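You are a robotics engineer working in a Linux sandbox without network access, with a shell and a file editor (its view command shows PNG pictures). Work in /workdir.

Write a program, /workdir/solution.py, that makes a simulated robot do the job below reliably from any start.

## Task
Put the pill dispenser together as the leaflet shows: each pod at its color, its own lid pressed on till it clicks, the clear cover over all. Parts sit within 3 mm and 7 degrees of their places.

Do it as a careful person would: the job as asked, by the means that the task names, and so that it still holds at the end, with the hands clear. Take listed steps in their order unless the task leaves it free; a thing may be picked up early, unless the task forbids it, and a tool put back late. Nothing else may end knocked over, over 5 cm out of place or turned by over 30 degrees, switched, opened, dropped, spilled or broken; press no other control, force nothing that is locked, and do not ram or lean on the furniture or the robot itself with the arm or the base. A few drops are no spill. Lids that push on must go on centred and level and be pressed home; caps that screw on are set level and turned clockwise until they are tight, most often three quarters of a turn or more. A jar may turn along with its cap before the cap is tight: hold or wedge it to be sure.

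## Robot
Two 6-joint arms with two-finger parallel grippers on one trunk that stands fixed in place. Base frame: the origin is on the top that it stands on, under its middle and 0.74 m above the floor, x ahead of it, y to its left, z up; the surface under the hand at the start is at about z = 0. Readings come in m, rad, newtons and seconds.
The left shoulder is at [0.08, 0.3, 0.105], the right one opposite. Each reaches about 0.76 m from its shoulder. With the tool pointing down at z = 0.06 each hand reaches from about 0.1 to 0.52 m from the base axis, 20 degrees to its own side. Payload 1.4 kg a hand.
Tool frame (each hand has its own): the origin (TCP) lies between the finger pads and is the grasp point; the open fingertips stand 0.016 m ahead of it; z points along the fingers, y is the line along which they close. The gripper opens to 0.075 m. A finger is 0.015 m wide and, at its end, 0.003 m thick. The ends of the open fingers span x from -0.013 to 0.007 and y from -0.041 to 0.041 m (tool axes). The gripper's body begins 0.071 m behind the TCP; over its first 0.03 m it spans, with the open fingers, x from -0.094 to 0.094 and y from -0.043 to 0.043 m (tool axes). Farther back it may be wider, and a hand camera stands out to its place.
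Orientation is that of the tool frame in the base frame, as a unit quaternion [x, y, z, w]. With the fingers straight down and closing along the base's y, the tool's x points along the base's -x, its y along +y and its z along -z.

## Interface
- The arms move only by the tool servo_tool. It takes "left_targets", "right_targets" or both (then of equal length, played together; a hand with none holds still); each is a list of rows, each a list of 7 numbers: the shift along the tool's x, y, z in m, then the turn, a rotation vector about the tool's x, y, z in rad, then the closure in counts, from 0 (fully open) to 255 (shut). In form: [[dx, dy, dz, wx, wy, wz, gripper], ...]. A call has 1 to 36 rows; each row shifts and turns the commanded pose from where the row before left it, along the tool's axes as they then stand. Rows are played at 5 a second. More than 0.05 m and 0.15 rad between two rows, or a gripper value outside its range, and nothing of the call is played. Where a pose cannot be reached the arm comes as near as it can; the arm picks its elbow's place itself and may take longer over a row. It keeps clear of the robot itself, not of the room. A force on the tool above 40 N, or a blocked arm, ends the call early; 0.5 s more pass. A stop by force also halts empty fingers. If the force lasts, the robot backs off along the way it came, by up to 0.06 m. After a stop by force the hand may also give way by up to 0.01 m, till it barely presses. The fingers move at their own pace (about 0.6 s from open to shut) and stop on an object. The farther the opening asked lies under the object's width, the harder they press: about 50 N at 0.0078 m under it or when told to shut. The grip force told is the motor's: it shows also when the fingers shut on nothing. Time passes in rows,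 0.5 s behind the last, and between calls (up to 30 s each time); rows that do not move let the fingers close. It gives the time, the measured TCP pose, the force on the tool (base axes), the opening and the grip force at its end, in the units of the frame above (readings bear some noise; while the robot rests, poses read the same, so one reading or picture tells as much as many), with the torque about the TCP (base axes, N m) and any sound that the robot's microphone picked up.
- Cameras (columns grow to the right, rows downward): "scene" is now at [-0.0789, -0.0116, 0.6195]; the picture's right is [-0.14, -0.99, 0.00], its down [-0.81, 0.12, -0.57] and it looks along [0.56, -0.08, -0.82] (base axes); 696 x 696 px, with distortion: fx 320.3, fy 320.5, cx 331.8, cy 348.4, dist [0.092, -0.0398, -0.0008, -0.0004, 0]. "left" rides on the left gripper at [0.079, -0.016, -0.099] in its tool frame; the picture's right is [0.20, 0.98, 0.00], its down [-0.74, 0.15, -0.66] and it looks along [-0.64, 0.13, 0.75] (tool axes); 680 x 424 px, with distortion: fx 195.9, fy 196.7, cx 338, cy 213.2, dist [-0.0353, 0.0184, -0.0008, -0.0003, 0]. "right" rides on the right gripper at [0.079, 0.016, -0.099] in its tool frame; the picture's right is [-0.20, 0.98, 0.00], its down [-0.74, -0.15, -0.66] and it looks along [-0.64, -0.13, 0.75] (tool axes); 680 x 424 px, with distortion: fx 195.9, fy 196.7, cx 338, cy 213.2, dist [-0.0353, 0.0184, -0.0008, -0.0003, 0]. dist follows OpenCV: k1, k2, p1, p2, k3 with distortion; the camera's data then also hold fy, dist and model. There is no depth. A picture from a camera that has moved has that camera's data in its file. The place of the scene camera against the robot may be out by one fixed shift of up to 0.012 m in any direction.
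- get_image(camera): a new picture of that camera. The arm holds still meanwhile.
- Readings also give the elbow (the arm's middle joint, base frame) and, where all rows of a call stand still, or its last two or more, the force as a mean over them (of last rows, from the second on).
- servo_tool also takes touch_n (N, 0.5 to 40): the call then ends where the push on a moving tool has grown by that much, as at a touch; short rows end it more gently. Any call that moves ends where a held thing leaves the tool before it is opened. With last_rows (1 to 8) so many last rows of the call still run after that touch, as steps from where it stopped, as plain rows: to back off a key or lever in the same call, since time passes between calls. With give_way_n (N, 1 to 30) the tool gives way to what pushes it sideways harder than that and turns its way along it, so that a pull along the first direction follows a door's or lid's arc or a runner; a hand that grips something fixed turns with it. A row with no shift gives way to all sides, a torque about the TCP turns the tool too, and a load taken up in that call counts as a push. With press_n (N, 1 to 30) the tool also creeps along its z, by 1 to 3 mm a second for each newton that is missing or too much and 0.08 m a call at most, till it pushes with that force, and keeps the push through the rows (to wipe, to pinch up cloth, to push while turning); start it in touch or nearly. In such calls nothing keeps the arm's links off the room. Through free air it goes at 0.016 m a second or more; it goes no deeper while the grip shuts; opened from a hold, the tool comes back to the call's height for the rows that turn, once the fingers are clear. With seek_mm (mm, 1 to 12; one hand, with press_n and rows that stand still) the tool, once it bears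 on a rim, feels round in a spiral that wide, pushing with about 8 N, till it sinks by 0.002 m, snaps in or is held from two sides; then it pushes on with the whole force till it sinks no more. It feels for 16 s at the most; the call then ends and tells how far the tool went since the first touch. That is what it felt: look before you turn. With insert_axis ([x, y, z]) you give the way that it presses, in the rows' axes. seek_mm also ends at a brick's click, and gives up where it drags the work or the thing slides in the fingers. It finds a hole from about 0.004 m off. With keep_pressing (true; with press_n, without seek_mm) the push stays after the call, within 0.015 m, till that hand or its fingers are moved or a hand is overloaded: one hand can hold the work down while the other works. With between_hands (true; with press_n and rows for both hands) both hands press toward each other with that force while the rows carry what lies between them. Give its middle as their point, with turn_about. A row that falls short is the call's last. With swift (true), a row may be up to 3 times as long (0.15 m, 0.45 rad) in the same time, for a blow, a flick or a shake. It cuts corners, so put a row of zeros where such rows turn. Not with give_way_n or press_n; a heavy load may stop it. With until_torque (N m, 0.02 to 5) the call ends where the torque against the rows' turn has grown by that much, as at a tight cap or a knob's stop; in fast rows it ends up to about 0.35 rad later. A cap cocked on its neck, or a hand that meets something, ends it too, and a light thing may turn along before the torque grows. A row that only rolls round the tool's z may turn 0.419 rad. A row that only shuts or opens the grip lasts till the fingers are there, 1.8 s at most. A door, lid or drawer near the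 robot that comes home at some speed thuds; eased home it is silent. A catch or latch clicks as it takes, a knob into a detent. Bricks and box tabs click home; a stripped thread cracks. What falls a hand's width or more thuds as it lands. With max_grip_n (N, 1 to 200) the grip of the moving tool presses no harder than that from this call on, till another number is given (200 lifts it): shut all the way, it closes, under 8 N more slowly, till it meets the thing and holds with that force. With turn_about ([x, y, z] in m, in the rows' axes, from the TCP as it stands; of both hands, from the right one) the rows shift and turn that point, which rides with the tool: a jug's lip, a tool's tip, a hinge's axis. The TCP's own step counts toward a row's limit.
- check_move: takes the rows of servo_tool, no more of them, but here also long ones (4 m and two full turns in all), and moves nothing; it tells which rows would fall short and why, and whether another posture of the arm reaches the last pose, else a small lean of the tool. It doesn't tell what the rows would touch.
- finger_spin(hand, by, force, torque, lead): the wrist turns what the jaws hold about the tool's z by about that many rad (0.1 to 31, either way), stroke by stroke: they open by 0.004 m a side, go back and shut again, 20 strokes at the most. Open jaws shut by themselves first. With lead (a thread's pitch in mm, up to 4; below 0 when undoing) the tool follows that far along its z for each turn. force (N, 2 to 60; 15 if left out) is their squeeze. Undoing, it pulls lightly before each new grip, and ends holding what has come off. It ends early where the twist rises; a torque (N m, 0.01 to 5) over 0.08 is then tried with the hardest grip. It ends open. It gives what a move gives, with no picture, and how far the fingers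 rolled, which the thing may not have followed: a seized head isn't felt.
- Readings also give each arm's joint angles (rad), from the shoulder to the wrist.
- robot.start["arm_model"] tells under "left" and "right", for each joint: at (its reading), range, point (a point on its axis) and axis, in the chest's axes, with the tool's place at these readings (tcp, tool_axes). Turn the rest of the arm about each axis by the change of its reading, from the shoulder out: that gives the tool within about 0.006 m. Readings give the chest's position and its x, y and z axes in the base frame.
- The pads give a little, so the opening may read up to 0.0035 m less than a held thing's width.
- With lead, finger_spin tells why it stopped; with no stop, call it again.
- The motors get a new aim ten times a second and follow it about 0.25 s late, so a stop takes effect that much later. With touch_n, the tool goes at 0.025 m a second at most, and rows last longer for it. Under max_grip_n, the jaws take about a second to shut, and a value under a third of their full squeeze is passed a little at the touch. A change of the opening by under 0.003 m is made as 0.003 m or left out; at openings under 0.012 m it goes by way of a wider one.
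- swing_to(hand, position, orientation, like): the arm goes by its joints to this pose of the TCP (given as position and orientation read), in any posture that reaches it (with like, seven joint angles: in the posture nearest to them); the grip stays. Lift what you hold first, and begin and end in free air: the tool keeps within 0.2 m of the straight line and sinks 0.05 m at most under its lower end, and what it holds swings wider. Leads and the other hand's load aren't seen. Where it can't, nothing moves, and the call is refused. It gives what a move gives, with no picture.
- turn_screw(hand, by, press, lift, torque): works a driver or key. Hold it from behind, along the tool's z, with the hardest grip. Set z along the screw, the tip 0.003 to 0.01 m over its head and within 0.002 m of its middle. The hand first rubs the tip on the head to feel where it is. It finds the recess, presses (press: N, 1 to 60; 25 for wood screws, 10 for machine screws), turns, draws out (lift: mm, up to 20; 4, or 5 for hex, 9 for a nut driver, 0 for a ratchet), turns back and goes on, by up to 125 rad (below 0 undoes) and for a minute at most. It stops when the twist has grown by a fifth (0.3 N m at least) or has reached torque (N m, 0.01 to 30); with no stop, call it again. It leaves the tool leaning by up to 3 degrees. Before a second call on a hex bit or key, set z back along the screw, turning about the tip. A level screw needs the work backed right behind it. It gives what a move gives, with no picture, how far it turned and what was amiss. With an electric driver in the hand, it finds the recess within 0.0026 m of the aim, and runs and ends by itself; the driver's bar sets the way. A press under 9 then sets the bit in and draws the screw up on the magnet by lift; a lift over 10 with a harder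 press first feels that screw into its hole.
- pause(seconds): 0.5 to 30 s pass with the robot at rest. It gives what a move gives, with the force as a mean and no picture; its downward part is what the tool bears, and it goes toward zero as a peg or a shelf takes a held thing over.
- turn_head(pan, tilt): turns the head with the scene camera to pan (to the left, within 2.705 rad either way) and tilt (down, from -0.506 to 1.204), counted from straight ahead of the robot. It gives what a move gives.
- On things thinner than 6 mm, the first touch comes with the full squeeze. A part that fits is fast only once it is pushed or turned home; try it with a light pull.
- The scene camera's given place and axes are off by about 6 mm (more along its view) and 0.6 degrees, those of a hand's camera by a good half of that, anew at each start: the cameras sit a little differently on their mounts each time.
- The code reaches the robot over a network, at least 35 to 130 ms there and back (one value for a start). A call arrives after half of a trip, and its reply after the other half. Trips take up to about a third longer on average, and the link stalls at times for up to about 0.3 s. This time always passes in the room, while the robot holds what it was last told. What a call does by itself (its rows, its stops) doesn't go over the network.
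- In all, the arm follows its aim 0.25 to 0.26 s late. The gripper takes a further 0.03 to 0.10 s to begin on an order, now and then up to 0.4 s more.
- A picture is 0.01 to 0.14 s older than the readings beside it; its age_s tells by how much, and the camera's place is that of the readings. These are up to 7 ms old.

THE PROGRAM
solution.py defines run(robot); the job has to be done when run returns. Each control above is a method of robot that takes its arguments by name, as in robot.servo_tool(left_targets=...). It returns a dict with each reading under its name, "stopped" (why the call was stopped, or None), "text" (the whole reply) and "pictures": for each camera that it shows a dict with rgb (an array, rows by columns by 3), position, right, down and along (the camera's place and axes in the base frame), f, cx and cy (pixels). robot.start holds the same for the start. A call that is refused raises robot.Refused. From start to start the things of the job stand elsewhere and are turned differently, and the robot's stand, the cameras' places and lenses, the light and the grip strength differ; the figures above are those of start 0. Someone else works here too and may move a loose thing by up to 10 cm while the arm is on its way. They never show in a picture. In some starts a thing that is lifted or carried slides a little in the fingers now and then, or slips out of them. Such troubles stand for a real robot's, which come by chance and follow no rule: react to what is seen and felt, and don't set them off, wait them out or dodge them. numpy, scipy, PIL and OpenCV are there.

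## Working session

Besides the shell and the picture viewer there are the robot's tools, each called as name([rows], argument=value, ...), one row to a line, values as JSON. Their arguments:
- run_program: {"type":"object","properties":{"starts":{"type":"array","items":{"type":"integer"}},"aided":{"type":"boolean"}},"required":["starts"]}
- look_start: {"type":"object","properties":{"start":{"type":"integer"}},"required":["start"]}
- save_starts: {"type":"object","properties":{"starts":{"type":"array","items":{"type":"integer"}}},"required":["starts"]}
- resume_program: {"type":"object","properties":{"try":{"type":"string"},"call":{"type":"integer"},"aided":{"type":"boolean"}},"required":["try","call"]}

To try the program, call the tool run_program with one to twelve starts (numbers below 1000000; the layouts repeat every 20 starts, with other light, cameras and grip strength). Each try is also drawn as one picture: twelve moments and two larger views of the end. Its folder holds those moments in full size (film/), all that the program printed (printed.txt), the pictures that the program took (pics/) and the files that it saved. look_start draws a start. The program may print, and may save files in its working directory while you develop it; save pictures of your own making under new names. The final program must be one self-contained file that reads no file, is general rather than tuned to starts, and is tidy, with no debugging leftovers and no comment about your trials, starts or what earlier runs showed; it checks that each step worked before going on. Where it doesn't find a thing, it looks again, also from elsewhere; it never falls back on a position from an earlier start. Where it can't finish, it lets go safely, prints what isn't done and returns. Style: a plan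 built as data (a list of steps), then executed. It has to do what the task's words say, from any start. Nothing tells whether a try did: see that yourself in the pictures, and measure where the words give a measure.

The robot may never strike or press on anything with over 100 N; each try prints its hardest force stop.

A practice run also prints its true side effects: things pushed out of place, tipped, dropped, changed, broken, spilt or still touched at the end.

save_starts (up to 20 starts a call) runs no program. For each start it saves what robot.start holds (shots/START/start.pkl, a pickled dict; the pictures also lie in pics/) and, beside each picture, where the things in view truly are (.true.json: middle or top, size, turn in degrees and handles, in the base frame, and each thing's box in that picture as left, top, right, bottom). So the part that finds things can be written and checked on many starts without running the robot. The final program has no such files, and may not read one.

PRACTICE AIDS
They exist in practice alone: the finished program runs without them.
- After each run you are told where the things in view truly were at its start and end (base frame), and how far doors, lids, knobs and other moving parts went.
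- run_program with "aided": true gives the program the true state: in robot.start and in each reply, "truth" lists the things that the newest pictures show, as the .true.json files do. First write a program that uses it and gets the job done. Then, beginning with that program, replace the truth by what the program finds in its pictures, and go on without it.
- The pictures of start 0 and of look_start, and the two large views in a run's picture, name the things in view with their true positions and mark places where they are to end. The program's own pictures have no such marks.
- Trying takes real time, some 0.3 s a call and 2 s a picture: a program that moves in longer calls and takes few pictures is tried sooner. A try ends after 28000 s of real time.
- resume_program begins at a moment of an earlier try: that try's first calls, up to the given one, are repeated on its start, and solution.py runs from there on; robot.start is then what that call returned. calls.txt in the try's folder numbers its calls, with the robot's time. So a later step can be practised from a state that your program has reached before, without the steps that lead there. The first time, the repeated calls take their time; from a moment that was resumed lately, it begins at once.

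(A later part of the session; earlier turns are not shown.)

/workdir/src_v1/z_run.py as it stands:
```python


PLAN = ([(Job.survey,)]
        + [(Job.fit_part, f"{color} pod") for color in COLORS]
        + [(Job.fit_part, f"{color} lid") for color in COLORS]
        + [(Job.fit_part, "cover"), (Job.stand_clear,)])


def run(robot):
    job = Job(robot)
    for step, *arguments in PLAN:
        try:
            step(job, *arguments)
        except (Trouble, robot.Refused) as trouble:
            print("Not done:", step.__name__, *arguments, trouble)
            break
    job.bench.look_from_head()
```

```bash
cd /workdir && cat src/e_bench.py src/z_run.py
```

```text
# ---------------------------------------------------------------- knowing where things are

SEAT_HEIGHT = {POD: 12 * MM, LID: 34 * MM, COVER: 12 * MM}
SURE = {POD: 0.43, LID: 0.34, COVER: 0.43}  # ratings that only an upright part reaches
HEAD_POST = (0.02, 0.0)
PARKING_BEARINGS = (0.6, -0.5)  # outward from straight ahead; each shows what the other hides


@dataclass(eq=False)
class Part:
    name: str
    shape: Shape
    color: str = None
    pose: np.ndarray = None  # where it lies loose, if that is known
    last_seen: np.ndarray = None  # where to begin looking for it otherwise
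    askew: bool = False  # it may not rest flat on the bench, so it has to be set down there first
    laid_flat: bool = False
    oriented: bool = False  # the pose tells which way round the name on a lid reads
    clicked: bool = False
    seated: bool = False

    def lose(self, last_seen):
        self.pose, self.last_seen = None, last_seen
        self.seated = self.oriented = self.laid_flat = False

    def resting(self, up=None):
        """Its pose if it lay flat, with `up` or else with its present top side up."""
        return self.shape.settled(self.pose, up_axis(self.pose) if up is None else up)


class Bench:
    """The arms, the holder and the parts, and the ways of finding them."""

    def __init__(self, robot):
        self.robot = robot
        self.arms = [Arm(robot, "left"), Arm(robot, "right")]
        self.arms[0].partner, self.arms[1].partner = self.arms[::-1]
        self.pods = {color: Part(f"{color} pod", POD, color) for color in COLORS}
        self.lids = {color: Part(f"{color} lid", LID, color) for color in COLORS}
        self.cover = Part("cover", COVER)
        self.parts = [*self.pods.values(), *self.lids.values(), self.cover]
        self.scene_balance, self.scene_trim = 1.0, np.eye(4)
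        self.calibration = self.votes = self.order = None
        self.scene = None  # the last view of the whole bench
        self.layout = None  # where the holder stood at first; the mat and leaflet go by that
        self.cover_place = None  # where the cover last stood on the bench

    @property
    def holder(self):
        return self.calibration.holder

    @property
    def ground(self):
        return self.holder[2, 3] if self.calibration else 0.0

    def seat(self, part):
        """The pose in which a part is to end."""
        x = (self.order.index(part.color) - 3) * POCKET_PITCH if part.color else 0.0
        return self.holder @ pose((x, POCKET_Y, SEAT_HEIGHT[part.shape]))

    def beneath(self, part):
        """The parts that have to be seated before this one."""
        return {POD: [], LID: [self.pods.get(part.color)], COVER: self.parts[:-1]}[part.shape]

    def solids(self, parts):
        """Shapes and poses of those of these parts whose places are known."""
        return [(part.shape, self.seat(part) if part.seated else part.pose) for part in parts
                if part.seated or part.pose is not None]

    def opaque(self, *without):
        return self.solids(part for part in self.parts if part.color and part not in without)

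    def twin(self, part):
        return (self.lids if part.shape is POD else self.pods)[part.color]

    def lookalikes(self, part):
        """The other things of this part's color: its twin, and the label on the holder."""
        return self.solids([self.twin(part)]) + [(TAG, self.seat(self.pods[part.color]))]

    def room(self, points, without):
        """How far each point lies from the nearest known thing."""
        things = self.solids(part for part in self.parts if part is not without)
        things += [(HOLDER, self.holder), (LEAFLET, self.layout)]
        return np.min([shape.distance(carry(inv(place), points)) for shape, place in things], 0)

    def elbow_room(self, points):
        """How far each point lies from the arms' bases and from the post that bears the head."""
        posts = np.array([arm.chain.base[:2] for arm in self.arms] + [HEAD_POST])
        return norm(points[:, None, :2] - posts, axis=2).min(1)

    def on_bench(self, point):
        """Whether a loose part may lie there: within reach, and short of the leaflet."""
        near = min(norm((point - arm.chain.base)[:2]) for arm in self.arms) < 0.62
        return near and point[0] > -0.1 and carry(inv(self.layout), point)[1] < 0.25

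    def off_holder(self, point):
        return self.on_bench(point) and HOLDER.distance(carry(inv(self.holder), point)) > 5 * MM

    def allows(self, grasp, place, leeway):
        """Whether the robot can bring its hand to take or leave a part there."""
        return grasp.arm.can_go_to(place @ grasp.tool, self.ground + TRAVEL_HEIGHT, leeway)

    def travel(self, arm, tool):
        arm.parked = None
        arm.play(arm.route(tool, self.ground + TRAVEL_HEIGHT))

    def make_way(self, worker=None, bearing=PARKING_BEARINGS[0]):
        """Park the arms, but for the one that is to work."""
        for arm in self.arms:
            if arm is not worker and arm.parked != bearing:
                self.travel(arm, arm.polar(arm.sign * bearing, 0.19, 0.14, pitch=0.1))
                arm.parked = bearing

    def hover_over(self, point, yaw=0.0):
        """Bring the nearer hand over a point, or as near as it can come, and return its arm."""
        arm = min(self.arms, key=lambda each: norm(point - each.chain.base))
        self.make_way(arm)
        arm.trim, height = np.eye(4), self.ground + TRAVEL_HEIGHT
        arm.set_opening(FULL_OPENING)
        for ahead in (0, 0.04, 0.08, 0.12):
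            x, y, _ = point + (ahead, 0, 0) - arm.chain.base
            tool = arm.polar(np.arctan2(y, x), np.clip(np.hypot(x, y), 0.19, 0.45), height, yaw)
            if arm.can_go_to(tool, height, leeway=0.015):
                self.travel(arm, tool)
                return arm
        raise Trouble(f"no hand can come over {point.round(2)}")

    def look_from_head(self, bearing=PARKING_BEARINGS[0]):
        self.make_way(bearing=bearing)
        picture = self.robot.get_image(camera="scene")["pictures"]["scene"]
        return View(picture, self.scene_trim @ camera_pose(picture), self.scene_balance)

    def survey(self):
        """Find the holder, learn the arms' errors from it, and note where the parts lie."""
        for arm in self.arms:
            arm.find_mount()
        view, holder = self.find_holder()
        self.scene_balance = white_balance(view, holder)
        self.calibration, self.votes = Calibration(self.arms, holder), np.zeros((7, 7))
        self.read_labels(view)
        for arm in self.arms[::-1]:
            self.calibrate(arm)
        self.scene_trim, self.layout = self.holder @ inv(holder), self.holder
        self.scene = self.look_from_head()
        self.take_stock(self.scene)
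        if any(part.pose is None for part in self.parts):
            self.take_stock(self.look_from_head(PARKING_BEARINGS[1]))
        note("missing", [part.name for part in self.parts if part.pose is None])

    def read_labels(self, view):
        """Learn from one more view in which order the colors stand on the holder."""
        self.votes += label_votes(view, self.holder)
        self.order = [COLORS[k] for k in linear_sum_assignment(-self.votes)[1]]
        note("labels", self.order == COLORS, np.diag(self.votes) * 10)

    def find_holder(self):
        """A view from the head that shows the holder, and the holder's pose."""
        grid = twist(np.array(list(product(
            np.arange(0.12, 0.58, 0.015), np.arange(-0.46, 0.47, 0.02), [self.ground],
            [0], [0], np.arange(-160, -19, 8) * DEG))))
        for bearing in PARKING_BEARINGS:
            view = self.look_from_head(bearing)
            guess, _ = search(holder_score(view), grid, spread(10, 6, 0, 0, 0, 4))
            match = fit(view, HOLDER, guess, spread(8, 8, 5, 0.2, 0.2, 3), reach=4)
            note("holder from head", match.share, match.pose)
            if match.share > 0.3:
                return view, level(match.pose)
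        raise Trouble("the holder is nowhere to be seen")

    def sight_holder(self, arm, view, hiding=(), tolerance=0.02):
        """Set the arm's pose right by the holder in its picture. False if that does not show."""
        tool, rated = arm.tool(), []
        for match in holder_matches(view, self.holder, tool, self.opaque() + list(hiding)):
            if (match.count > 50 and apart(match.pose @ inv(self.holder) @ tool, tool) < tolerance
                    and labels_agree(view, match.pose, self.order)):
                rated.append((match.share, match))
                if match.share > 0.6:
                    break
        share, match = best_of(rated)
        note("holder", arm.side, share, match and match.count, match and inv(self.holder) @ match.pose, len(rated))
        if share > 0.45:
            self.calibration.update(arm, view, match)
        return share > 0.45

    def calibrate(self, arm):
        """Learn the arm's errors from sights of the holder in several postures."""
        self.make_way(arm)
        x, y, _ = self.holder[:3, 3] - arm.chain.base
        bearing, radius = np.arctan2(y, x), np.clip(np.hypot(x, y) - 0.03, 0.24, 0.38)
        facing = np.clip(wrap(yaw_of(self.holder) + np.pi / 2 - bearing), -0.9, 0.9)
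        along, sights = facing - np.copysign(1.4, facing), 0
        for reach, yaw, pitch in ((radius, facing, 0), (radius, along, 0), (0.2, facing, 0.1),
                                  (radius - 0.06, (facing + along) / 2, 0.25)):
            self.travel(arm, arm.polar(bearing, reach, self.ground + TRAVEL_HEIGHT, yaw, pitch))
            view = arm.look()
            if self.sight_holder(arm, view, tolerance=0.03 if sights else 0.06):
                if not sights:
                    arm.white_balance *= white_balance(view, self.holder)
                self.read_labels(view)
                sights += 1
        note("errors", arm.errors * 1e3, self.holder)
        if sights < 2:
            raise Trouble(f"the holder does not show to the {arm.side} hand's camera")

    def take_stock(self, view):
        """Note the places of the parts not yet found that a view from the head shows."""
        for color in COLORS:
            pair = self.pods[color], self.lids[color]
            finds = [(value, part, match.pose) for part in pair if part.pose is None
                     for value, match in find_upright(view, part.shape, color, self.ground,
                                                      self.off_holder, spread(10, 10, 2, 3, 3, 15))]
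            for value, part, place in sorted(finds, key=lambda find: -find[0]):
                vacant = all(apart(place, taken) > 0.02 for _, taken in self.solids(pair))
                if value > 0.3 and part.pose is None and vacant:
                    part.pose = place
        if self.cover.pose is None:
            self.find_cover(view)

    def find_cover(self, view):
        """Note the cover's place, if a view from the head shows it standing on the bench."""
        grid = np.array(list(product(np.arange(-0.16, 0.161, 0.008), np.arange(-0.15, 0.25, 0.006),
                                     [0], [0], [0], np.arange(-60, 61, 4) * DEG)))
        score = cover_score(view, self.opaque() + [(HOLDER, self.holder)], (3, 6))
        place, value = search(score, self.layout @ twist(grid), spread(4, 3, 0, 0, 0, 2))
        note("cover from head", value, place)
        if value > 0.55:
            self.cover.pose = self.cover_place = place
        return value > 0.55

    def hunt(self, part):
        """Look for a pod or lid whose place is not known, however and wherever it may lie."""
        self.scene, visited = self.look_from_head(), []
        for lead in self.leads(part):
            if any(norm(lead - point) < 0.03 for point in visited):
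                continue
            visited.append(lead)
            views = []
            for yaw in (-1.0, 1.0):
                with suppress(Trouble):
                    views.append(self.look_by_holder(self.hover_over(lead, yaw)))
            value, place = best_of(find_tumbled(
                views, part.shape, part.color, self.ground, self.lookalikes(part),
                lambda point: self.on_bench(point) and norm((point - lead)[:2]) < 0.11))
            note("hunt", part.name, lead * 1e3, value, place, truth_of(part))
            if value > 0.25:
                part.pose, part.askew = place, True
                part.seated = self.is_home(part)
                return
        self.twin(part).pose = None  # it may have been mistaken for its twin
        raise Trouble("it is nowhere to be seen")

    def is_home(self, part):
        """Whether a pod or lid that has just been found again is on its seat after all."""
        seat = self.seat(part)
        if apart(part.pose, seat) > 0.012 or tilt_of(part.pose) > 20 * DEG:
            return False
        if part.shape is LID:
            return part.clicked
        return self.shows_seated(self.hover_over(seat[:3, 3]), part)

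    def leads(self, part):
        """Points worth a close look: where the part last was, then wherever its color shows."""
        if part.last_seen is not None:
            yield part.last_seen[:3, 3]
        for view in self.overviews():
            lines = sight_lines(view, part.shape, part.color, self.ground, self.lookalikes(part))
            yield from [low for low, _ in lines if self.on_bench(low)][:4]

    def overviews(self):
        yield self.scene
        yield self.look_from_head(PARKING_BEARINGS[1])
        for arm, bearing in product(self.arms, (1.1, 0.4, -0.3, -1.0)):
            self.make_way(arm)
            self.travel(arm, arm.polar(arm.sign * bearing, 0.21, self.ground + 0.17))
            yield arm.look()

    def look_by_holder(self, arm):
        """A view from the hand, set right by the holder if that is near."""
        view = arm.look()
        if HOLDER.distance(carry(inv(self.holder), arm.tool()[:3, 3])) < 0.11:
            self.sight_holder(arm, view)
        return view

    def sight_part(self, arm, part):
        """Find a loose part with the hand's camera, at or near its last known place."""
        expected = part.pose
        view = self.look_by_holder(arm) if part.askew else arm.look()
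        if part is self.cover:
            value, place = (1.0, expected) if part.askew else fit_cover(
                view, expected, spread(8, 6, 1, 0, 0, 3), self.opaque() + [(HOLDER, self.holder)])
        elif part.askew:
            value, place = track(view, part.shape, part.color, expected, self.lookalikes(part))
        else:
            value, place = self.match_upright(view, part)
        note("sight", part.name, value, place, "ASKEW" * part.askew)
        if value < (0.2 if part.askew else SURE[part.shape]):
            part.lose(expected)
            raise Trouble("it is no longer where it was")
        part.pose = facing_like(place, expected)
        if part.shape is LID and not part.askew:
            along, against = lettering(view, place, DAYS[part.color])
            if max(along, against) > 0.65:
                part.pose, part.oriented = place if along > against else place @ HALF_TURN, True

    def match_upright(self, view, part):
        """The rating and pose of the best match to a pod or lid near its last known place."""
        others = self.lookalikes(part)
        value, flat = best_of(find_upright(
            view, part.shape, part.color, part.pose[2, 3],
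            lambda point: norm(point - part.pose[:3, 3]) < 0.14 and self.off_holder(point),
            spread(10, 10, 4, 0.3, 0.3, 15), others))
        if flat is None:
            return 0.0, None
        free = fit(view, part.shape, flat.pose, spread(4, 4, 3, 8, 8, 5), part.color)
        if not part.laid_flat and free.share > flat.share + 0.08 and tilt_of(free.pose) > 6 * DEG:
            value = rating(view, part.shape, free, part.color, others)
            part.askew = bool(value > SURE[part.shape])
            return value, free.pose
        return value, level(flat.pose)

    def shows_seated(self, arm, part):
        """Whether the hand's camera shows a pod or lid on its seat."""
        view = arm.look()
        self.sight_holder(arm, view, [(part.shape, self.seat(part))])
        match = fit(view, CLOSED_POD if part.shape is LID else POD, self.seat(part),
                    spread(3, 3, 4, 5, 5, 4), part.color,
                    self.opaque(part, self.twin(part)) + [(HOLDER, self.holder)])
        off = inv(self.seat(part)) @ match.pose
        note("seated?", part.name, match.share, off, truth_of(part))
        slack = 2 if part.shape is LID else 1  # a lid's click has already told that it is home
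        return (match.share > 0.55 and off[2, 3] < slack * 2.6 * MM
                and tilt_of(off) < slack * 6 * DEG)

    def check_seated(self, part, arm=None):
        """Look whether a pod or lid is on its seat: from where `arm` is, then from above."""
        if not (arm and self.shows_seated(arm, part)
                or self.shows_seated(self.hover_over(self.seat(part)[:3, 3]), part)):
            part.lose(self.seat(part))
            raise Trouble(f"the {part.name} is not on its seat")
        part.seated = True


# ---------------------------------------------------------------- the plan

PLAN = ([("find the holder and the parts", Job.survey)]
        + [(f"put the {color} pod at its color", Job.fit_part, f"{color} pod") for color in COLORS]
        + [(f"press the {color} lid on", Job.fit_part, f"{color} lid") for color in COLORS]
        + [("put the cover over all", Job.fit_part, "cover"),
           ("take the hands clear", Job.stand_clear)])
PASSES = 3  # each further pass takes up the steps that are not done yet


def run(robot):
    job = Job(robot)
    for _ in range(PASSES):
        undone = []
        for wording, step, *arguments in PLAN:
            try:
                step(job, *arguments)
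            except Trouble as trouble:
                undone.append(f"Not done: {wording} ({trouble})")
        if not undone:
            break
    print("\n".join(undone) or "The pill dispenser is assembled.")
```

```bash
cd /workdir && cat src/c_vision.py
```

```text
# ---------------------------------------------------------------- pictures

def camera_pose(picture):
    """The camera's pose as the robot reports it."""
    axes = np.array([picture["right"], picture["down"], picture["along"]]).T
    return pose(picture["position"], Rotation.from_matrix(axes).as_rotvec())


def sample(image, pixels, method=cv2.INTER_LINEAR):
    """The image's values at a 2-D array of pixel positions."""
    return cv2.remap(image, pixels.astype(np.float32), None, method,
                     borderMode=cv2.BORDER_REPLICATE)


def hull_of(pixels):
    return cv2.convexHull(np.asarray(pixels, np.float32))[:, 0]


class View:
    """A picture, the best estimate of its camera's pose, and which pixels show the room."""

    def __init__(self, picture, camera, white_balance=1.0):
        self.camera = camera
        self.focal = np.array([picture["f"], picture.get("fy", picture["f"])])
        self.centre = np.array([picture["cx"], picture["cy"]])
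        self.distortion = np.array(picture.get("dist", np.zeros(5)), float)
        self.rgb = cv2.GaussianBlur(np.asarray(picture["rgb"], np.float32), (0, 0), 0.6)
        self.clipped = self.rgb[..., 0] > 248
        self.rgb *= np.float32(white_balance)
        self.purities = {}
        self.gray = self.rgb.mean(2)
        self.hue, self.saturation, self.value = cv2.split(
            cv2.cvtColor(self.rgb, cv2.COLOR_RGB2HSV))
        self.saturation *= self.value / (self.value + 8)
        self.clear = np.zeros_like(self.gray)
        self.clear[3:-3, 3:-3] = 1

    def project(self, points):
        local = carry(inv(self.camera), points)
        depth = np.maximum(local[..., 2], 1e-3)
        x, y = local[..., 0] / depth, local[..., 1] / depth
        k1, k2, p1, p2, k3 = self.distortion
        r2 = np.minimum(x * x + y * y, 1.3 * ((self.centre / self.focal) ** 2).sum())
        gain = 1 + r2 * (k1 + r2 * (k2 + r2 * k3)) + np.clip(2 * (p1 * y + p2 * x), -0.1, 0.1)
        return np.stack([x * gain + p2 * r2, y * gain + p1 * r2], -1) * self.focal + self.centre

    def on_level(self, pixel, height):
        """The point at this height that the pixel shows, or None."""
        flat = cv2.undistortPoints(((pixel - self.centre) / self.focal).reshape(1, 1, 2),
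                                   np.eye(3), self.distortion).ravel()
        ray, eye = self.camera[:3, :3] @ np.r_[flat, 1], self.camera[:3, 3]
        return eye + ray * (height - eye[2]) / ray[2] if ray[2] < -0.1 else None

    def mask_gripper(self, fingers, tool):
        """Mark the fingers, and the gripper's body behind them, as not showing the room."""
        hand = np.zeros(self.gray.shape, np.uint8)
        lines = self.project(carry(tool, fingers.outlines))
        roots = lines[:, (0, -1)].reshape(-1, 2)
        body = np.concatenate([roots + step for step in ((0, 0), (-40, 20), (40, 20), (0, 400))])
        for points in (*lines, body):
            cv2.fillConvexPoly(hand, cv2.convexHull(np.round(points).astype(np.int32)), 1)
        self.clear[cv2.dilate(hand, np.ones((5, 5), np.uint8)) > 0] = 0

    def outline(self, shape, place):
        """The convex outline of a shape in the picture."""
        return hull_of(np.clip(self.project(carry(place, shape.corners)), -5e3, 5e3))

    def without(self, things):
        """Which pixels show the room, but none of these things."""
        clear = self.clear.copy()
        for shape, place in things:
            if carry(inv(self.camera) @ place, shape.corners)[:, 2].min() > 0:
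                cv2.fillConvexPoly(clear, np.round(self.outline(shape, place)).astype(np.int32), 0)
        return clear

    def purity(self, color):
        """For each pixel, how strongly it has this color (0 to 1)."""
        if color not in self.purities:
            warm = HUES[color] < 60
            off = wrap(self.hue - HUES[color], 360)
            # Overexposure clips the red channel first, which pushes warm hues toward yellow.
            off -= np.clip(off, 0, warm * (4 if color == "red" else 16) * self.clipped)
            self.purities[color] = self.saturation * np.exp(-(off / (13 if warm else 30)) ** 4)
        return self.purities[color]


@dataclass
class Match:
    """A fitted pose, its covariance (own frame), and the share and number of edge points found."""
    pose: np.ndarray
    covariance: np.ndarray
    share: float
    count: int


def visible_edges(view, shape, place, others):
    """The shape's edge points in view: points, pixels, outward normals in the picture, kinds."""
    eye = view.camera[:3, 3]
    point, along, outward, kind = shape.edges_from(carry(inv(place), eye))
    world = carry(place, point)
    pixel = view.project(world)
    normal = unit(view.project(carry(place, point + along * 1e-4)) - pixel)[:, ::-1] * (-1, 1)
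    outside = view.project(carry(place, point + outward * 1e-4)) - pixel
    normal *= np.sign((outside * normal).sum(1))[:, None]
    keep = sample(view.clear, pixel[None])[0] > 0.99 if len(point) else np.zeros(0, bool)
    for other, other_place in others:
        back = inv(other_place)
        keep &= ~other.hides(carry(back, eye), carry(back, world), 0.7 * MM)
    return point[keep], pixel[keep], normal[keep], kind[keep]


def edge_strength(view, pixel, normal, kind, reach, purity):
    """How much the picture looks like each edge at offsets of up to `reach` along its normal."""
    offsets = np.arange(-reach - 2, reach + 2.1, 0.5)
    line = pixel[:, None] + normal[:, None] * offsets[:, None]
    rgb = sample(view.rgb, line, cv2.INTER_CUBIC)
    fall = rgb[:, 3:-5] - rgb[:, 5:-3]
    strength = fall.mean(2)
    strength[kind == DARK] *= -1
    strength[kind == LABEL] = -fall.min(2)[kind == LABEL]
    if purity is not None:
        pure = sample(purity, line)
        gate = np.clip((pure[:, :-8] - pure[:, 8:] - 0.05) / 0.1, 0, 1)
        chroma = norm(fall - fall.mean(2, keepdims=True), axis=2)
        strength[kind == COLORED] = (1.5 * chroma * gate)[kind == COLORED]
        strength *= pure[:, :-8] > 0.12
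    return offsets[4:-4], np.maximum(strength, 0)


def fit(view, shape, expected, sigma, color=None, others=(), reach=6):
    """Match a shape's edges to the picture, within about `sigma` of the expected pose."""
    place, purity = expected, view.purity(color) if color else None
    prior = np.diag(1 / np.r_[sigma, 0.25] ** 2)  # the last unknown: how much outlines swell, px
    for span in (reach, max(reach // 2, 3), 3, 2, 2):
        point, pixel, normal, kind = visible_edges(view, shape, place, others)
        if len(point) < 12:
            return Match(expected, np.diag(sigma ** 2), 0.0, 0)
        moved = view.project(carry(place @ twist(np.eye(6) * 1e-5), point)) - pixel
        slope = np.c_[(moved * normal).sum(2).T / 1e-5, kind < CREASE]
        offsets, strength = edge_strength(view, pixel, normal, kind, span, purity)
        drift = np.r_[untwist(inv(expected) @ place), 0]
        if span > 3:
            place = place @ twist(coarse_step(slope, offsets, strength, prior, drift))
            continue
        offset, found = edge_peaks(offsets, strength)
        step = np.zeros(7)
        for _ in range(6):
            miss = offset - slope @ step
            weighted = slope.T * (2 * found / (1 + (miss / (0.3 * span)) ** 2))
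            covariance = inv(weighted @ slope + prior)
            step = covariance @ (weighted @ offset - prior @ drift)
        place = place @ twist(step)
    good = (found > 0.3) & (abs(miss) < 0.9)
    return Match(place, covariance[:6, :6], good.mean(), int(good.sum()))


def coarse_step(slope, offsets, strength, prior, drift):
    """The change of pose that lays the most edge points on edges, found by sampling."""
    span, rows = offsets[-1], np.arange(len(slope))
    root = np.linalg.cholesky(inv(slope.T @ slope / len(slope) * (4 / span) ** 2 + prior))
    votes = (strength / (strength + 10)).astype(np.float32)
    best = np.zeros((1, 7))
    for scale in (1, 0.6, 0.35, 0.2, 0.1):
        soft = cv2.GaussianBlur(votes, (0, 1), 0.5 + 0.3 * span * scale)
        soft[:, (0, -1)] = 0
        steps = best[RANDOM.integers(len(best), size=800)]
        steps = np.concatenate([best, steps + scale * RANDOM.normal(size=(800, 7)) @ root.T])
        index = np.clip(np.round((steps @ slope.T + span) * 2), 0, len(offsets) - 1).astype(int)
        cost = ((steps + drift) @ prior * (steps + drift)).sum(1)
        best = steps[np.argsort(0.3 * cost - soft[rows, index].sum(1))[:10]]
    return best[0]


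def edge_peaks(offsets, strength):
    """Where each edge point's strongest edge lies, and how far it can be trusted (0 to 1)."""
    rows, peak = np.arange(len(strength)), strength.argmax(1)
    inner = np.clip(peak, 1, len(offsets) - 2)
    before, top, after = (strength[rows, inner + k] for k in (-1, 0, 1))
    between = np.clip(0.5 * (before - after) / np.minimum(before - 2 * top + after, -1e-6), -1, 1)
    return offsets[inner] + 0.5 * between, (peak == inner) * np.clip((top - 1.5) / 6, 0, 1)


def drift(before, after, shape, place):
    """How many pixels a held part has moved between two pictures, and how alike it looks (to 1)."""
    mask = np.zeros(before.gray.shape, np.float32)
    cv2.fillConvexPoly(mask, np.round(before.outline(shape, place)).astype(np.int32), 1)
    mask = cv2.erode(mask * before.clear, np.ones((7, 7)))
    first, second = (np.tanh(8 * np.log((view.gray + 8) / (cv2.GaussianBlur(view.gray, (0, 0), 1.8) + 8)))
                     for view in (before, after))
    x, y, width, height = cv2.boundingRect(mask.astype(np.uint8))
    reach, window = 14, np.s_[y:y + height, x:x + width]
    around = np.pad(second, reach)[y:y + height + 2 * reach, x:x + width + 2 * reach]
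    likeness = cv2.matchTemplate(around, first[window], cv2.TM_CCOEFF_NORMED, mask=mask[window])
    fine = cv2.resize(np.nan_to_num(likeness), None, fx=5, fy=5, interpolation=cv2.INTER_CUBIC)
    _, best, _, spot = cv2.minMaxLoc(fine)
    return (np.array(spot) - 2) / 5 - reach, best


# ---------------------------------------------------------------- finding things

def border(half_x, half_y, z, count):
    """Points along the sides of a rectangle in mm, `count` on each long side."""
    long_sides = [(x, y, z) for x in np.linspace(-120, 120, count) for y in (-half_y, half_y)]
    ends = [(x, y, z) for x in (-half_x, half_x) for y in np.linspace(-22, 22, count // 2)]
    return np.array(long_sides + ends) * MM


LABEL_POINTS = np.array([(35 * k + x, y, 12.3) for k in range(-3, 4)
                         for x in (-12.5, 0, 12.5) for y in (-34, -27)]) * MM


def holder_score(view):
    """A function that rates poses of the holder: a light plate with a row of colored labels."""
    light = np.log(cv2.GaussianBlur(view.value, (0, 0), 1.5) + 10)
    chroma = cv2.GaussianBlur(view.saturation * view.value, (0, 0), 1.0)
    inside, outside = border(127, 33, 12, 12), border(144, 52, 6, 12)

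    def score(poses):
        def contrast(image, first, second, scale):
            first, second = view.project(carry(poses, first)), view.project(carry(poses, second))
            seen = sample(view.clear, first) * sample(view.clear, second)
            votes = np.tanh((sample(image, first) - sample(image, second)) / scale) * seen
            return votes.sum(1) / np.maximum(seen.sum(1), 0.7 * seen.shape[1])

        return (contrast(light, inside, outside, 0.4)
                + contrast(chroma, LABEL_POINTS, LABEL_POINTS + (0, 10 * MM, 4 * MM), 50))

    return score


def cover_score(view, others, widths):
    """A function that rates poses of the cover, whose top shows as a faint, light blue veil."""
    soft = np.log(cv2.GaussianBlur(view.rgb, (0, 0), 0.6) + 10)
    blue = cv2.GaussianBlur(soft[..., 2] - soft[..., 0], (0, 0), 1.0)
    veil = soft[..., 1:].mean(2) + 2 * blue
    clear = cv2.erode(view.without(others) * (view.saturation < 0.35), np.ones((5, 5)))
    inside, outside = (np.concatenate([border(127 + way * w, 28 + way * w, 40, 24) for w in widths])
                       for way in (-1, 1))
    sides = np.eye(4)[np.tile([0, 1] * 24 + [2] * 12 + [3] * 12, len(widths))]

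    def score(poses):
        first, second = view.project(carry(poses, inside)), view.project(carry(poses, outside))
        seen = sample(clear, first) * sample(clear, second)
        votes = np.maximum(np.tanh((sample(veil, first) - sample(veil, second)) / 0.06), -0.2)
        votes += np.clip(sample(blue, first) / 0.05, -1, 0)
        return ((votes * seen) @ sides / np.maximum(seen @ sides, 0.4 * sides.sum(0))).mean(1)

    return score


def fit_cover(view, expected, sigma, others):
    """The cover's score (to 1) and pose, within about `sigma` of the expected one."""
    veil = cover_score(view, others, (0.8, 2, 4.5))

    def score(poses):
        shifts = (inv(expected) @ poses)[:, :3, 3] / (sigma[:3] + 1e-6)
        return veil(poses) - 0.004 * (shifts ** 2).sum(1)

    return search(score, scatter(np.tile(expected, (3000, 1, 1)), sigma), sigma / 3)[::-1]


def label_votes(view, holder):
    """How strongly each of the holder's labels, from its -x end on, shows each color."""
    pixels = view.project(carry(holder, LABEL_POINTS)).reshape(7, -1, 2)
    return np.array([sample(view.purity(color) * view.clear, pixels).mean(1) for color in COLORS]).T


def labels_agree(view, holder, order):
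    """Whether the labels have their colors, unlike in a match that is out by one pocket."""
    votes = label_votes(view, holder)[:, [COLORS.index(color) for color in order]]
    return votes.trace() >= max(votes.trace(1), votes.trace(-1))


def holder_matches(view, expected, tool, others):
    """Matches of the holder to a hand's view: first where it is expected, then farther off."""
    yield fit(view, HOLDER, expected, spread(4, 4, 4, 1.5, 1.5, 1.5), None, others, 8)
    swayed = scatter(np.tile(tool, (6000, 1, 1)), spread(10, 10, 8, 3, 3, 2))
    guess, _ = search(holder_score(view), swayed @ inv(tool) @ expected, spread(4, 4, 4, 2, 2, 1))
    for pockets, reach in product((0, -1, 1), (8, 12, 16)):
        place, sigma = guess @ pose((pockets * POCKET_PITCH, 0, 0)), spread(8, 8, 8, 5, 4, 3)
        place = fit(view, HOLDER, place, sigma, None, others, reach).pose
        yield fit(view, HOLDER, place, sigma, None, others, 5)


def lettering(view, lid, day):
    """How well the lid's top shows the day's name along its x, and against it (each to 1)."""
    def detail(image):
        return image - cv2.GaussianBlur(image, (0, 0), 5)

    spots = np.dstack(np.meshgrid(np.arange(-15, 15, 0.25), np.arange(12, -12, -0.25), [11])) * MM
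    top = detail(np.log(sample(view.gray, view.project(carry(lid, spots))) + 10))
    drawn = cv2.putText(np.zeros((100, 220), np.uint8), day, (15, 70), cv2.FONT_HERSHEY_SIMPLEX,
                        2, 255, 8)
    x, y, width, height = cv2.boundingRect(drawn)
    drawn, likeness = drawn[y:y + height, x:x + width].astype(np.float32), []
    for size in product((88, 91, 94), range(28, 44, 3)):
        name = np.pad(cv2.resize(drawn, size, interpolation=cv2.INTER_AREA), 5)
        name = detail(cv2.GaussianBlur(name, (0, 0), 2))
        likeness.append([abs(cv2.matchTemplate(top, way, cv2.TM_CCOEFF_NORMED)).max()
                         for way in (name, cv2.flip(name, -1))])
    return np.max(likeness, axis=0)


def white_balance(view, holder):
    """The channel gains that turn the mat round the holder its own cool gray."""
    pixels = view.project(carry(holder, border(150, 60, 0, 40)))[None]
    mat = np.median(sample(view.rgb, pixels)[sample(view.clear, pixels) > 0.99], axis=0)
    return np.clip(np.array([0.96, 1.0, 1.01]) * mat[1] / mat, 0.75, 1.35)


def centroid(hull):
    moments = cv2.moments(hull)
    return np.array([moments["m10"], moments["m01"]]) / max(moments["m00"], 1e-9)


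def color_patches(view, color, others):
    """Convex outlines of the picture's patches of this color, apart from the other things."""
    purity, patches = view.purity(color) * view.without(others), []
    for least in (0.24, 0.36, 0.5):
        mask = cv2.morphologyEx(np.uint8(purity > least), cv2.MORPH_CLOSE, np.ones((3, 3)))
        for contour in cv2.findContours(mask, cv2.RETR_EXTERNAL, cv2.CHAIN_APPROX_SIMPLE)[0]:
            if cv2.contourArea(contour) < 50:
                continue
            hull = hull_of(contour)
            if all(overlap(hull, other) < 0.85 for other in patches):
                patches.append(hull)
    return patches


def overlap(first, second):
    """Intersection over union of two convex outlines."""
    both = np.concatenate([first, second])
    low, scale = both.min(0), 63 / max(np.ptp(both, axis=0).max(), 1)
    masks = np.zeros((2, 64, 64), np.uint8)
    for mask, hull in zip(masks, (first, second)):
        cv2.fillConvexPoly(mask, np.round((hull - low) * scale).astype(np.int32), 1)
    return masks.all(0).sum() / masks.any(0).sum()


def poses_for_patch(view, patch, shape, ground):
    """Upright poses of the shape on the ground that would show as this patch, likeliest first."""
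    centred, height, middle = pose(-shape.middle), ground + shape.middle[2], centroid(patch)
    place = view.on_level(middle, height)
    if place is None:
        return []
    rated = []
    for yaw in np.arange(0, np.pi, 15 * DEG):
        hull = view.outline(shape, upright(place, yaw) @ centred)
        if not 0.4 < cv2.contourArea(patch) / cv2.contourArea(hull) < 1.7:
            continue
        shift = middle - centroid(hull)
        better = view.on_level(middle + shift, height)
        if better is not None:
            rated.append((overlap(patch, hull + shift), upright(better, yaw) @ centred))
    return [guess for value, guess in sorted(rated, key=lambda r: -r[0]) if value > 0.5]


def color_agreement(view, shape, place, color, others=()):
    """How well the shape at this pose is filled with its color and not surrounded by it (to 1)."""
    mask = np.zeros(view.gray.shape, np.uint8)
    cv2.fillConvexPoly(mask, np.round(view.outline(shape, place)).astype(np.int32), 1)
    clear = (view.without(others) > 0).astype(np.uint8)
    ring = cv2.dilate(mask, np.ones((11, 11))) - cv2.dilate(mask, np.ones((5, 5)))
    purity = view.purity(color)
    inside, around = purity[(mask & clear) > 0], purity[(ring & clear) > 0]
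    if len(inside) < 30 or not len(around):
        return 0.0
    least = max(0.16, 0.55 * np.median(inside))
    return (inside > least).mean() - (around > least).mean()


def top_agreement(view, shape, place, color):
    """How well the top looks plain with a name on it (a lid) or hollow (a pod), up to 1."""
    eye = carry(inv(place), view.camera[:3, 3])
    if unit(eye)[2] < 0.3:
        return 0.35
    if shape is LID and norm(eye) < 0.25:
        return np.clip((lettering(view, place, DAYS[color]).max() - 0.45) / 0.2, 0, 1)
    spots = np.array(list(product(np.linspace(-12, 12, 9), (-18, -15, -12, -9, 9, 12, 15, 18),
                                  [shape.bounds[1, 2] / MM]))) * MM
    light = np.log(sample(view.value, view.project(carry(place, spots))[None])[0] + 1)
    shading = spots @ np.linalg.lstsq(spots, light, rcond=None)[0]
    plain = np.clip((0.33 - np.ptp(np.percentile(light - shading, (15, 85)))) / 0.18, 0, 1)
    return plain if shape is LID else 1 - plain


def rating(view, shape, match, color, others):
    """How sure it is that the match shows this very part (to 1)."""
    return (match.share * color_agreement(view, shape, match.pose, color, others)
            * (0.4 + 0.6 * top_agreement(view, shape, match.pose, color)))


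def find_upright(view, shape, color, ground, wanted, sigma, others=()):
    """Rated matches of an upright pod or lid to the picture, at places that pass `wanted`."""
    found = []
    for patch in color_patches(view, color, others):
        guesses = [g for g in poses_for_patch(view, patch, shape, ground) if wanted(g[:3, 3])]
        for guess in guesses[:4:3]:
            match = fit(view, shape, guess, sigma, color, reach=4)
            found.append((rating(view, shape, match, color, others), match))
    return found


def sight_lines(view, shape, color, ground, others):
    """For each patch that may be this part, the lowest and highest point that it may lie at."""
    for patch in color_patches(view, color, others):
        low, high = (view.on_level(centroid(patch), ground + height) for height in (0, 0.055))
        if low is not None:
            if 0.15 < cv2.contourArea(patch) / cv2.contourArea(view.outline(shape, pose(low))) < 4:
                yield np.array([low, high])


def outline_score(view, shape, color, ground, others):
    """A function that rates poses of a part: its color reaches to its outline and ends there."""
    block = Shape([shape.bounds], outline_edges(shape.bounds, COLORED, 0, 0), 8 * MM)
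    colored = np.tanh((view.purity(color) - 0.27) / 0.12) * view.without(others)
    colored = cv2.GaussianBlur(colored, (0, 0), 1)

    def score(poses):
        sight = (inv(poses) @ view.camera)[:, None, :3, 3] - block.point
        on_outline = (sight * block.face).sum(2) * (sight * block.side).sum(2) < 0
        middle = view.project(carry(poses, [shape.middle]))
        rays = view.project(carry(poses, block.point)) - middle
        votes = sum(np.sign(1 - scale) * sample(colored, middle + scale * rays)
                    for scale in (0.7, 0.92, 1.06, 1.25)) / 4
        sunk = np.maximum(ground - 0.012 - shape.heights(poses).min(1), 0)
        return (votes * on_outline).sum(1) / (on_outline.sum(1) + 1e-6) - 20 * sunk

    return score


def find_tumbled(views, shape, color, ground, others, wanted):
    """Rated poses of a pod or lid that may lie any way up and on other things, from two views."""
    outlines = [outline_score(view, shape, color, ground, others) for view in views]
    found, centred = [], pose(-shape.middle)

    def score(poses):
        return sum(outline(poses @ centred) for outline in outlines)

    lines = [line for view in views for line in sight_lines(view, shape, color, ground, others)]
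    for line, lean in product(lines, (0.2, 3, 3)):
        if not wanted(line.mean(0)):
            continue
        places = np.linspace(*line, 1500) + RANDOM.normal(size=(1500, 3)) * 5 * MM
        poses = (pose(places, np.outer(RANDOM.random(1500) * np.pi, UP))
                 @ pose(turn=RANDOM.normal(size=(1500, 3)) * (lean, lean, 0)))
        guess, _ = search(score, poses, spread(4, 4, 4, 10, 10, 10))
        # The outline does not tell which of the like faces is the top.
        for turn in np.arange(0, 360, 90 if shape is POD else 180) * DEG:
            place = guess @ pose(turn=(0, turn, 0)) @ centred
            ratings = [rating(view, shape, fit(view, shape, place, spread(2, 2, 2, 3, 3, 3), color),
                              color, others) for view in views]
            found.append((np.mean(ratings), place))
    return found


def track(view, shape, color, expected, others):
    """The rating and pose of a part that lies about as expected, at the same height."""
    up = abs(up_axis(expected))
    sigma = spread(*(7 - 6 * up), *(2 + 4 * up))
    score = outline_score(view, shape, color, -np.inf, others)
    shifts = pose(RANDOM.normal(size=(2000, 3)) * (8 * MM, 8 * MM, 0))
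    guess = shifts[score(shifts @ expected).argmax()] @ expected
    match = fit(view, shape, guess, sigma, color)
    return rating(view, shape, match, color, others), match.pose
```

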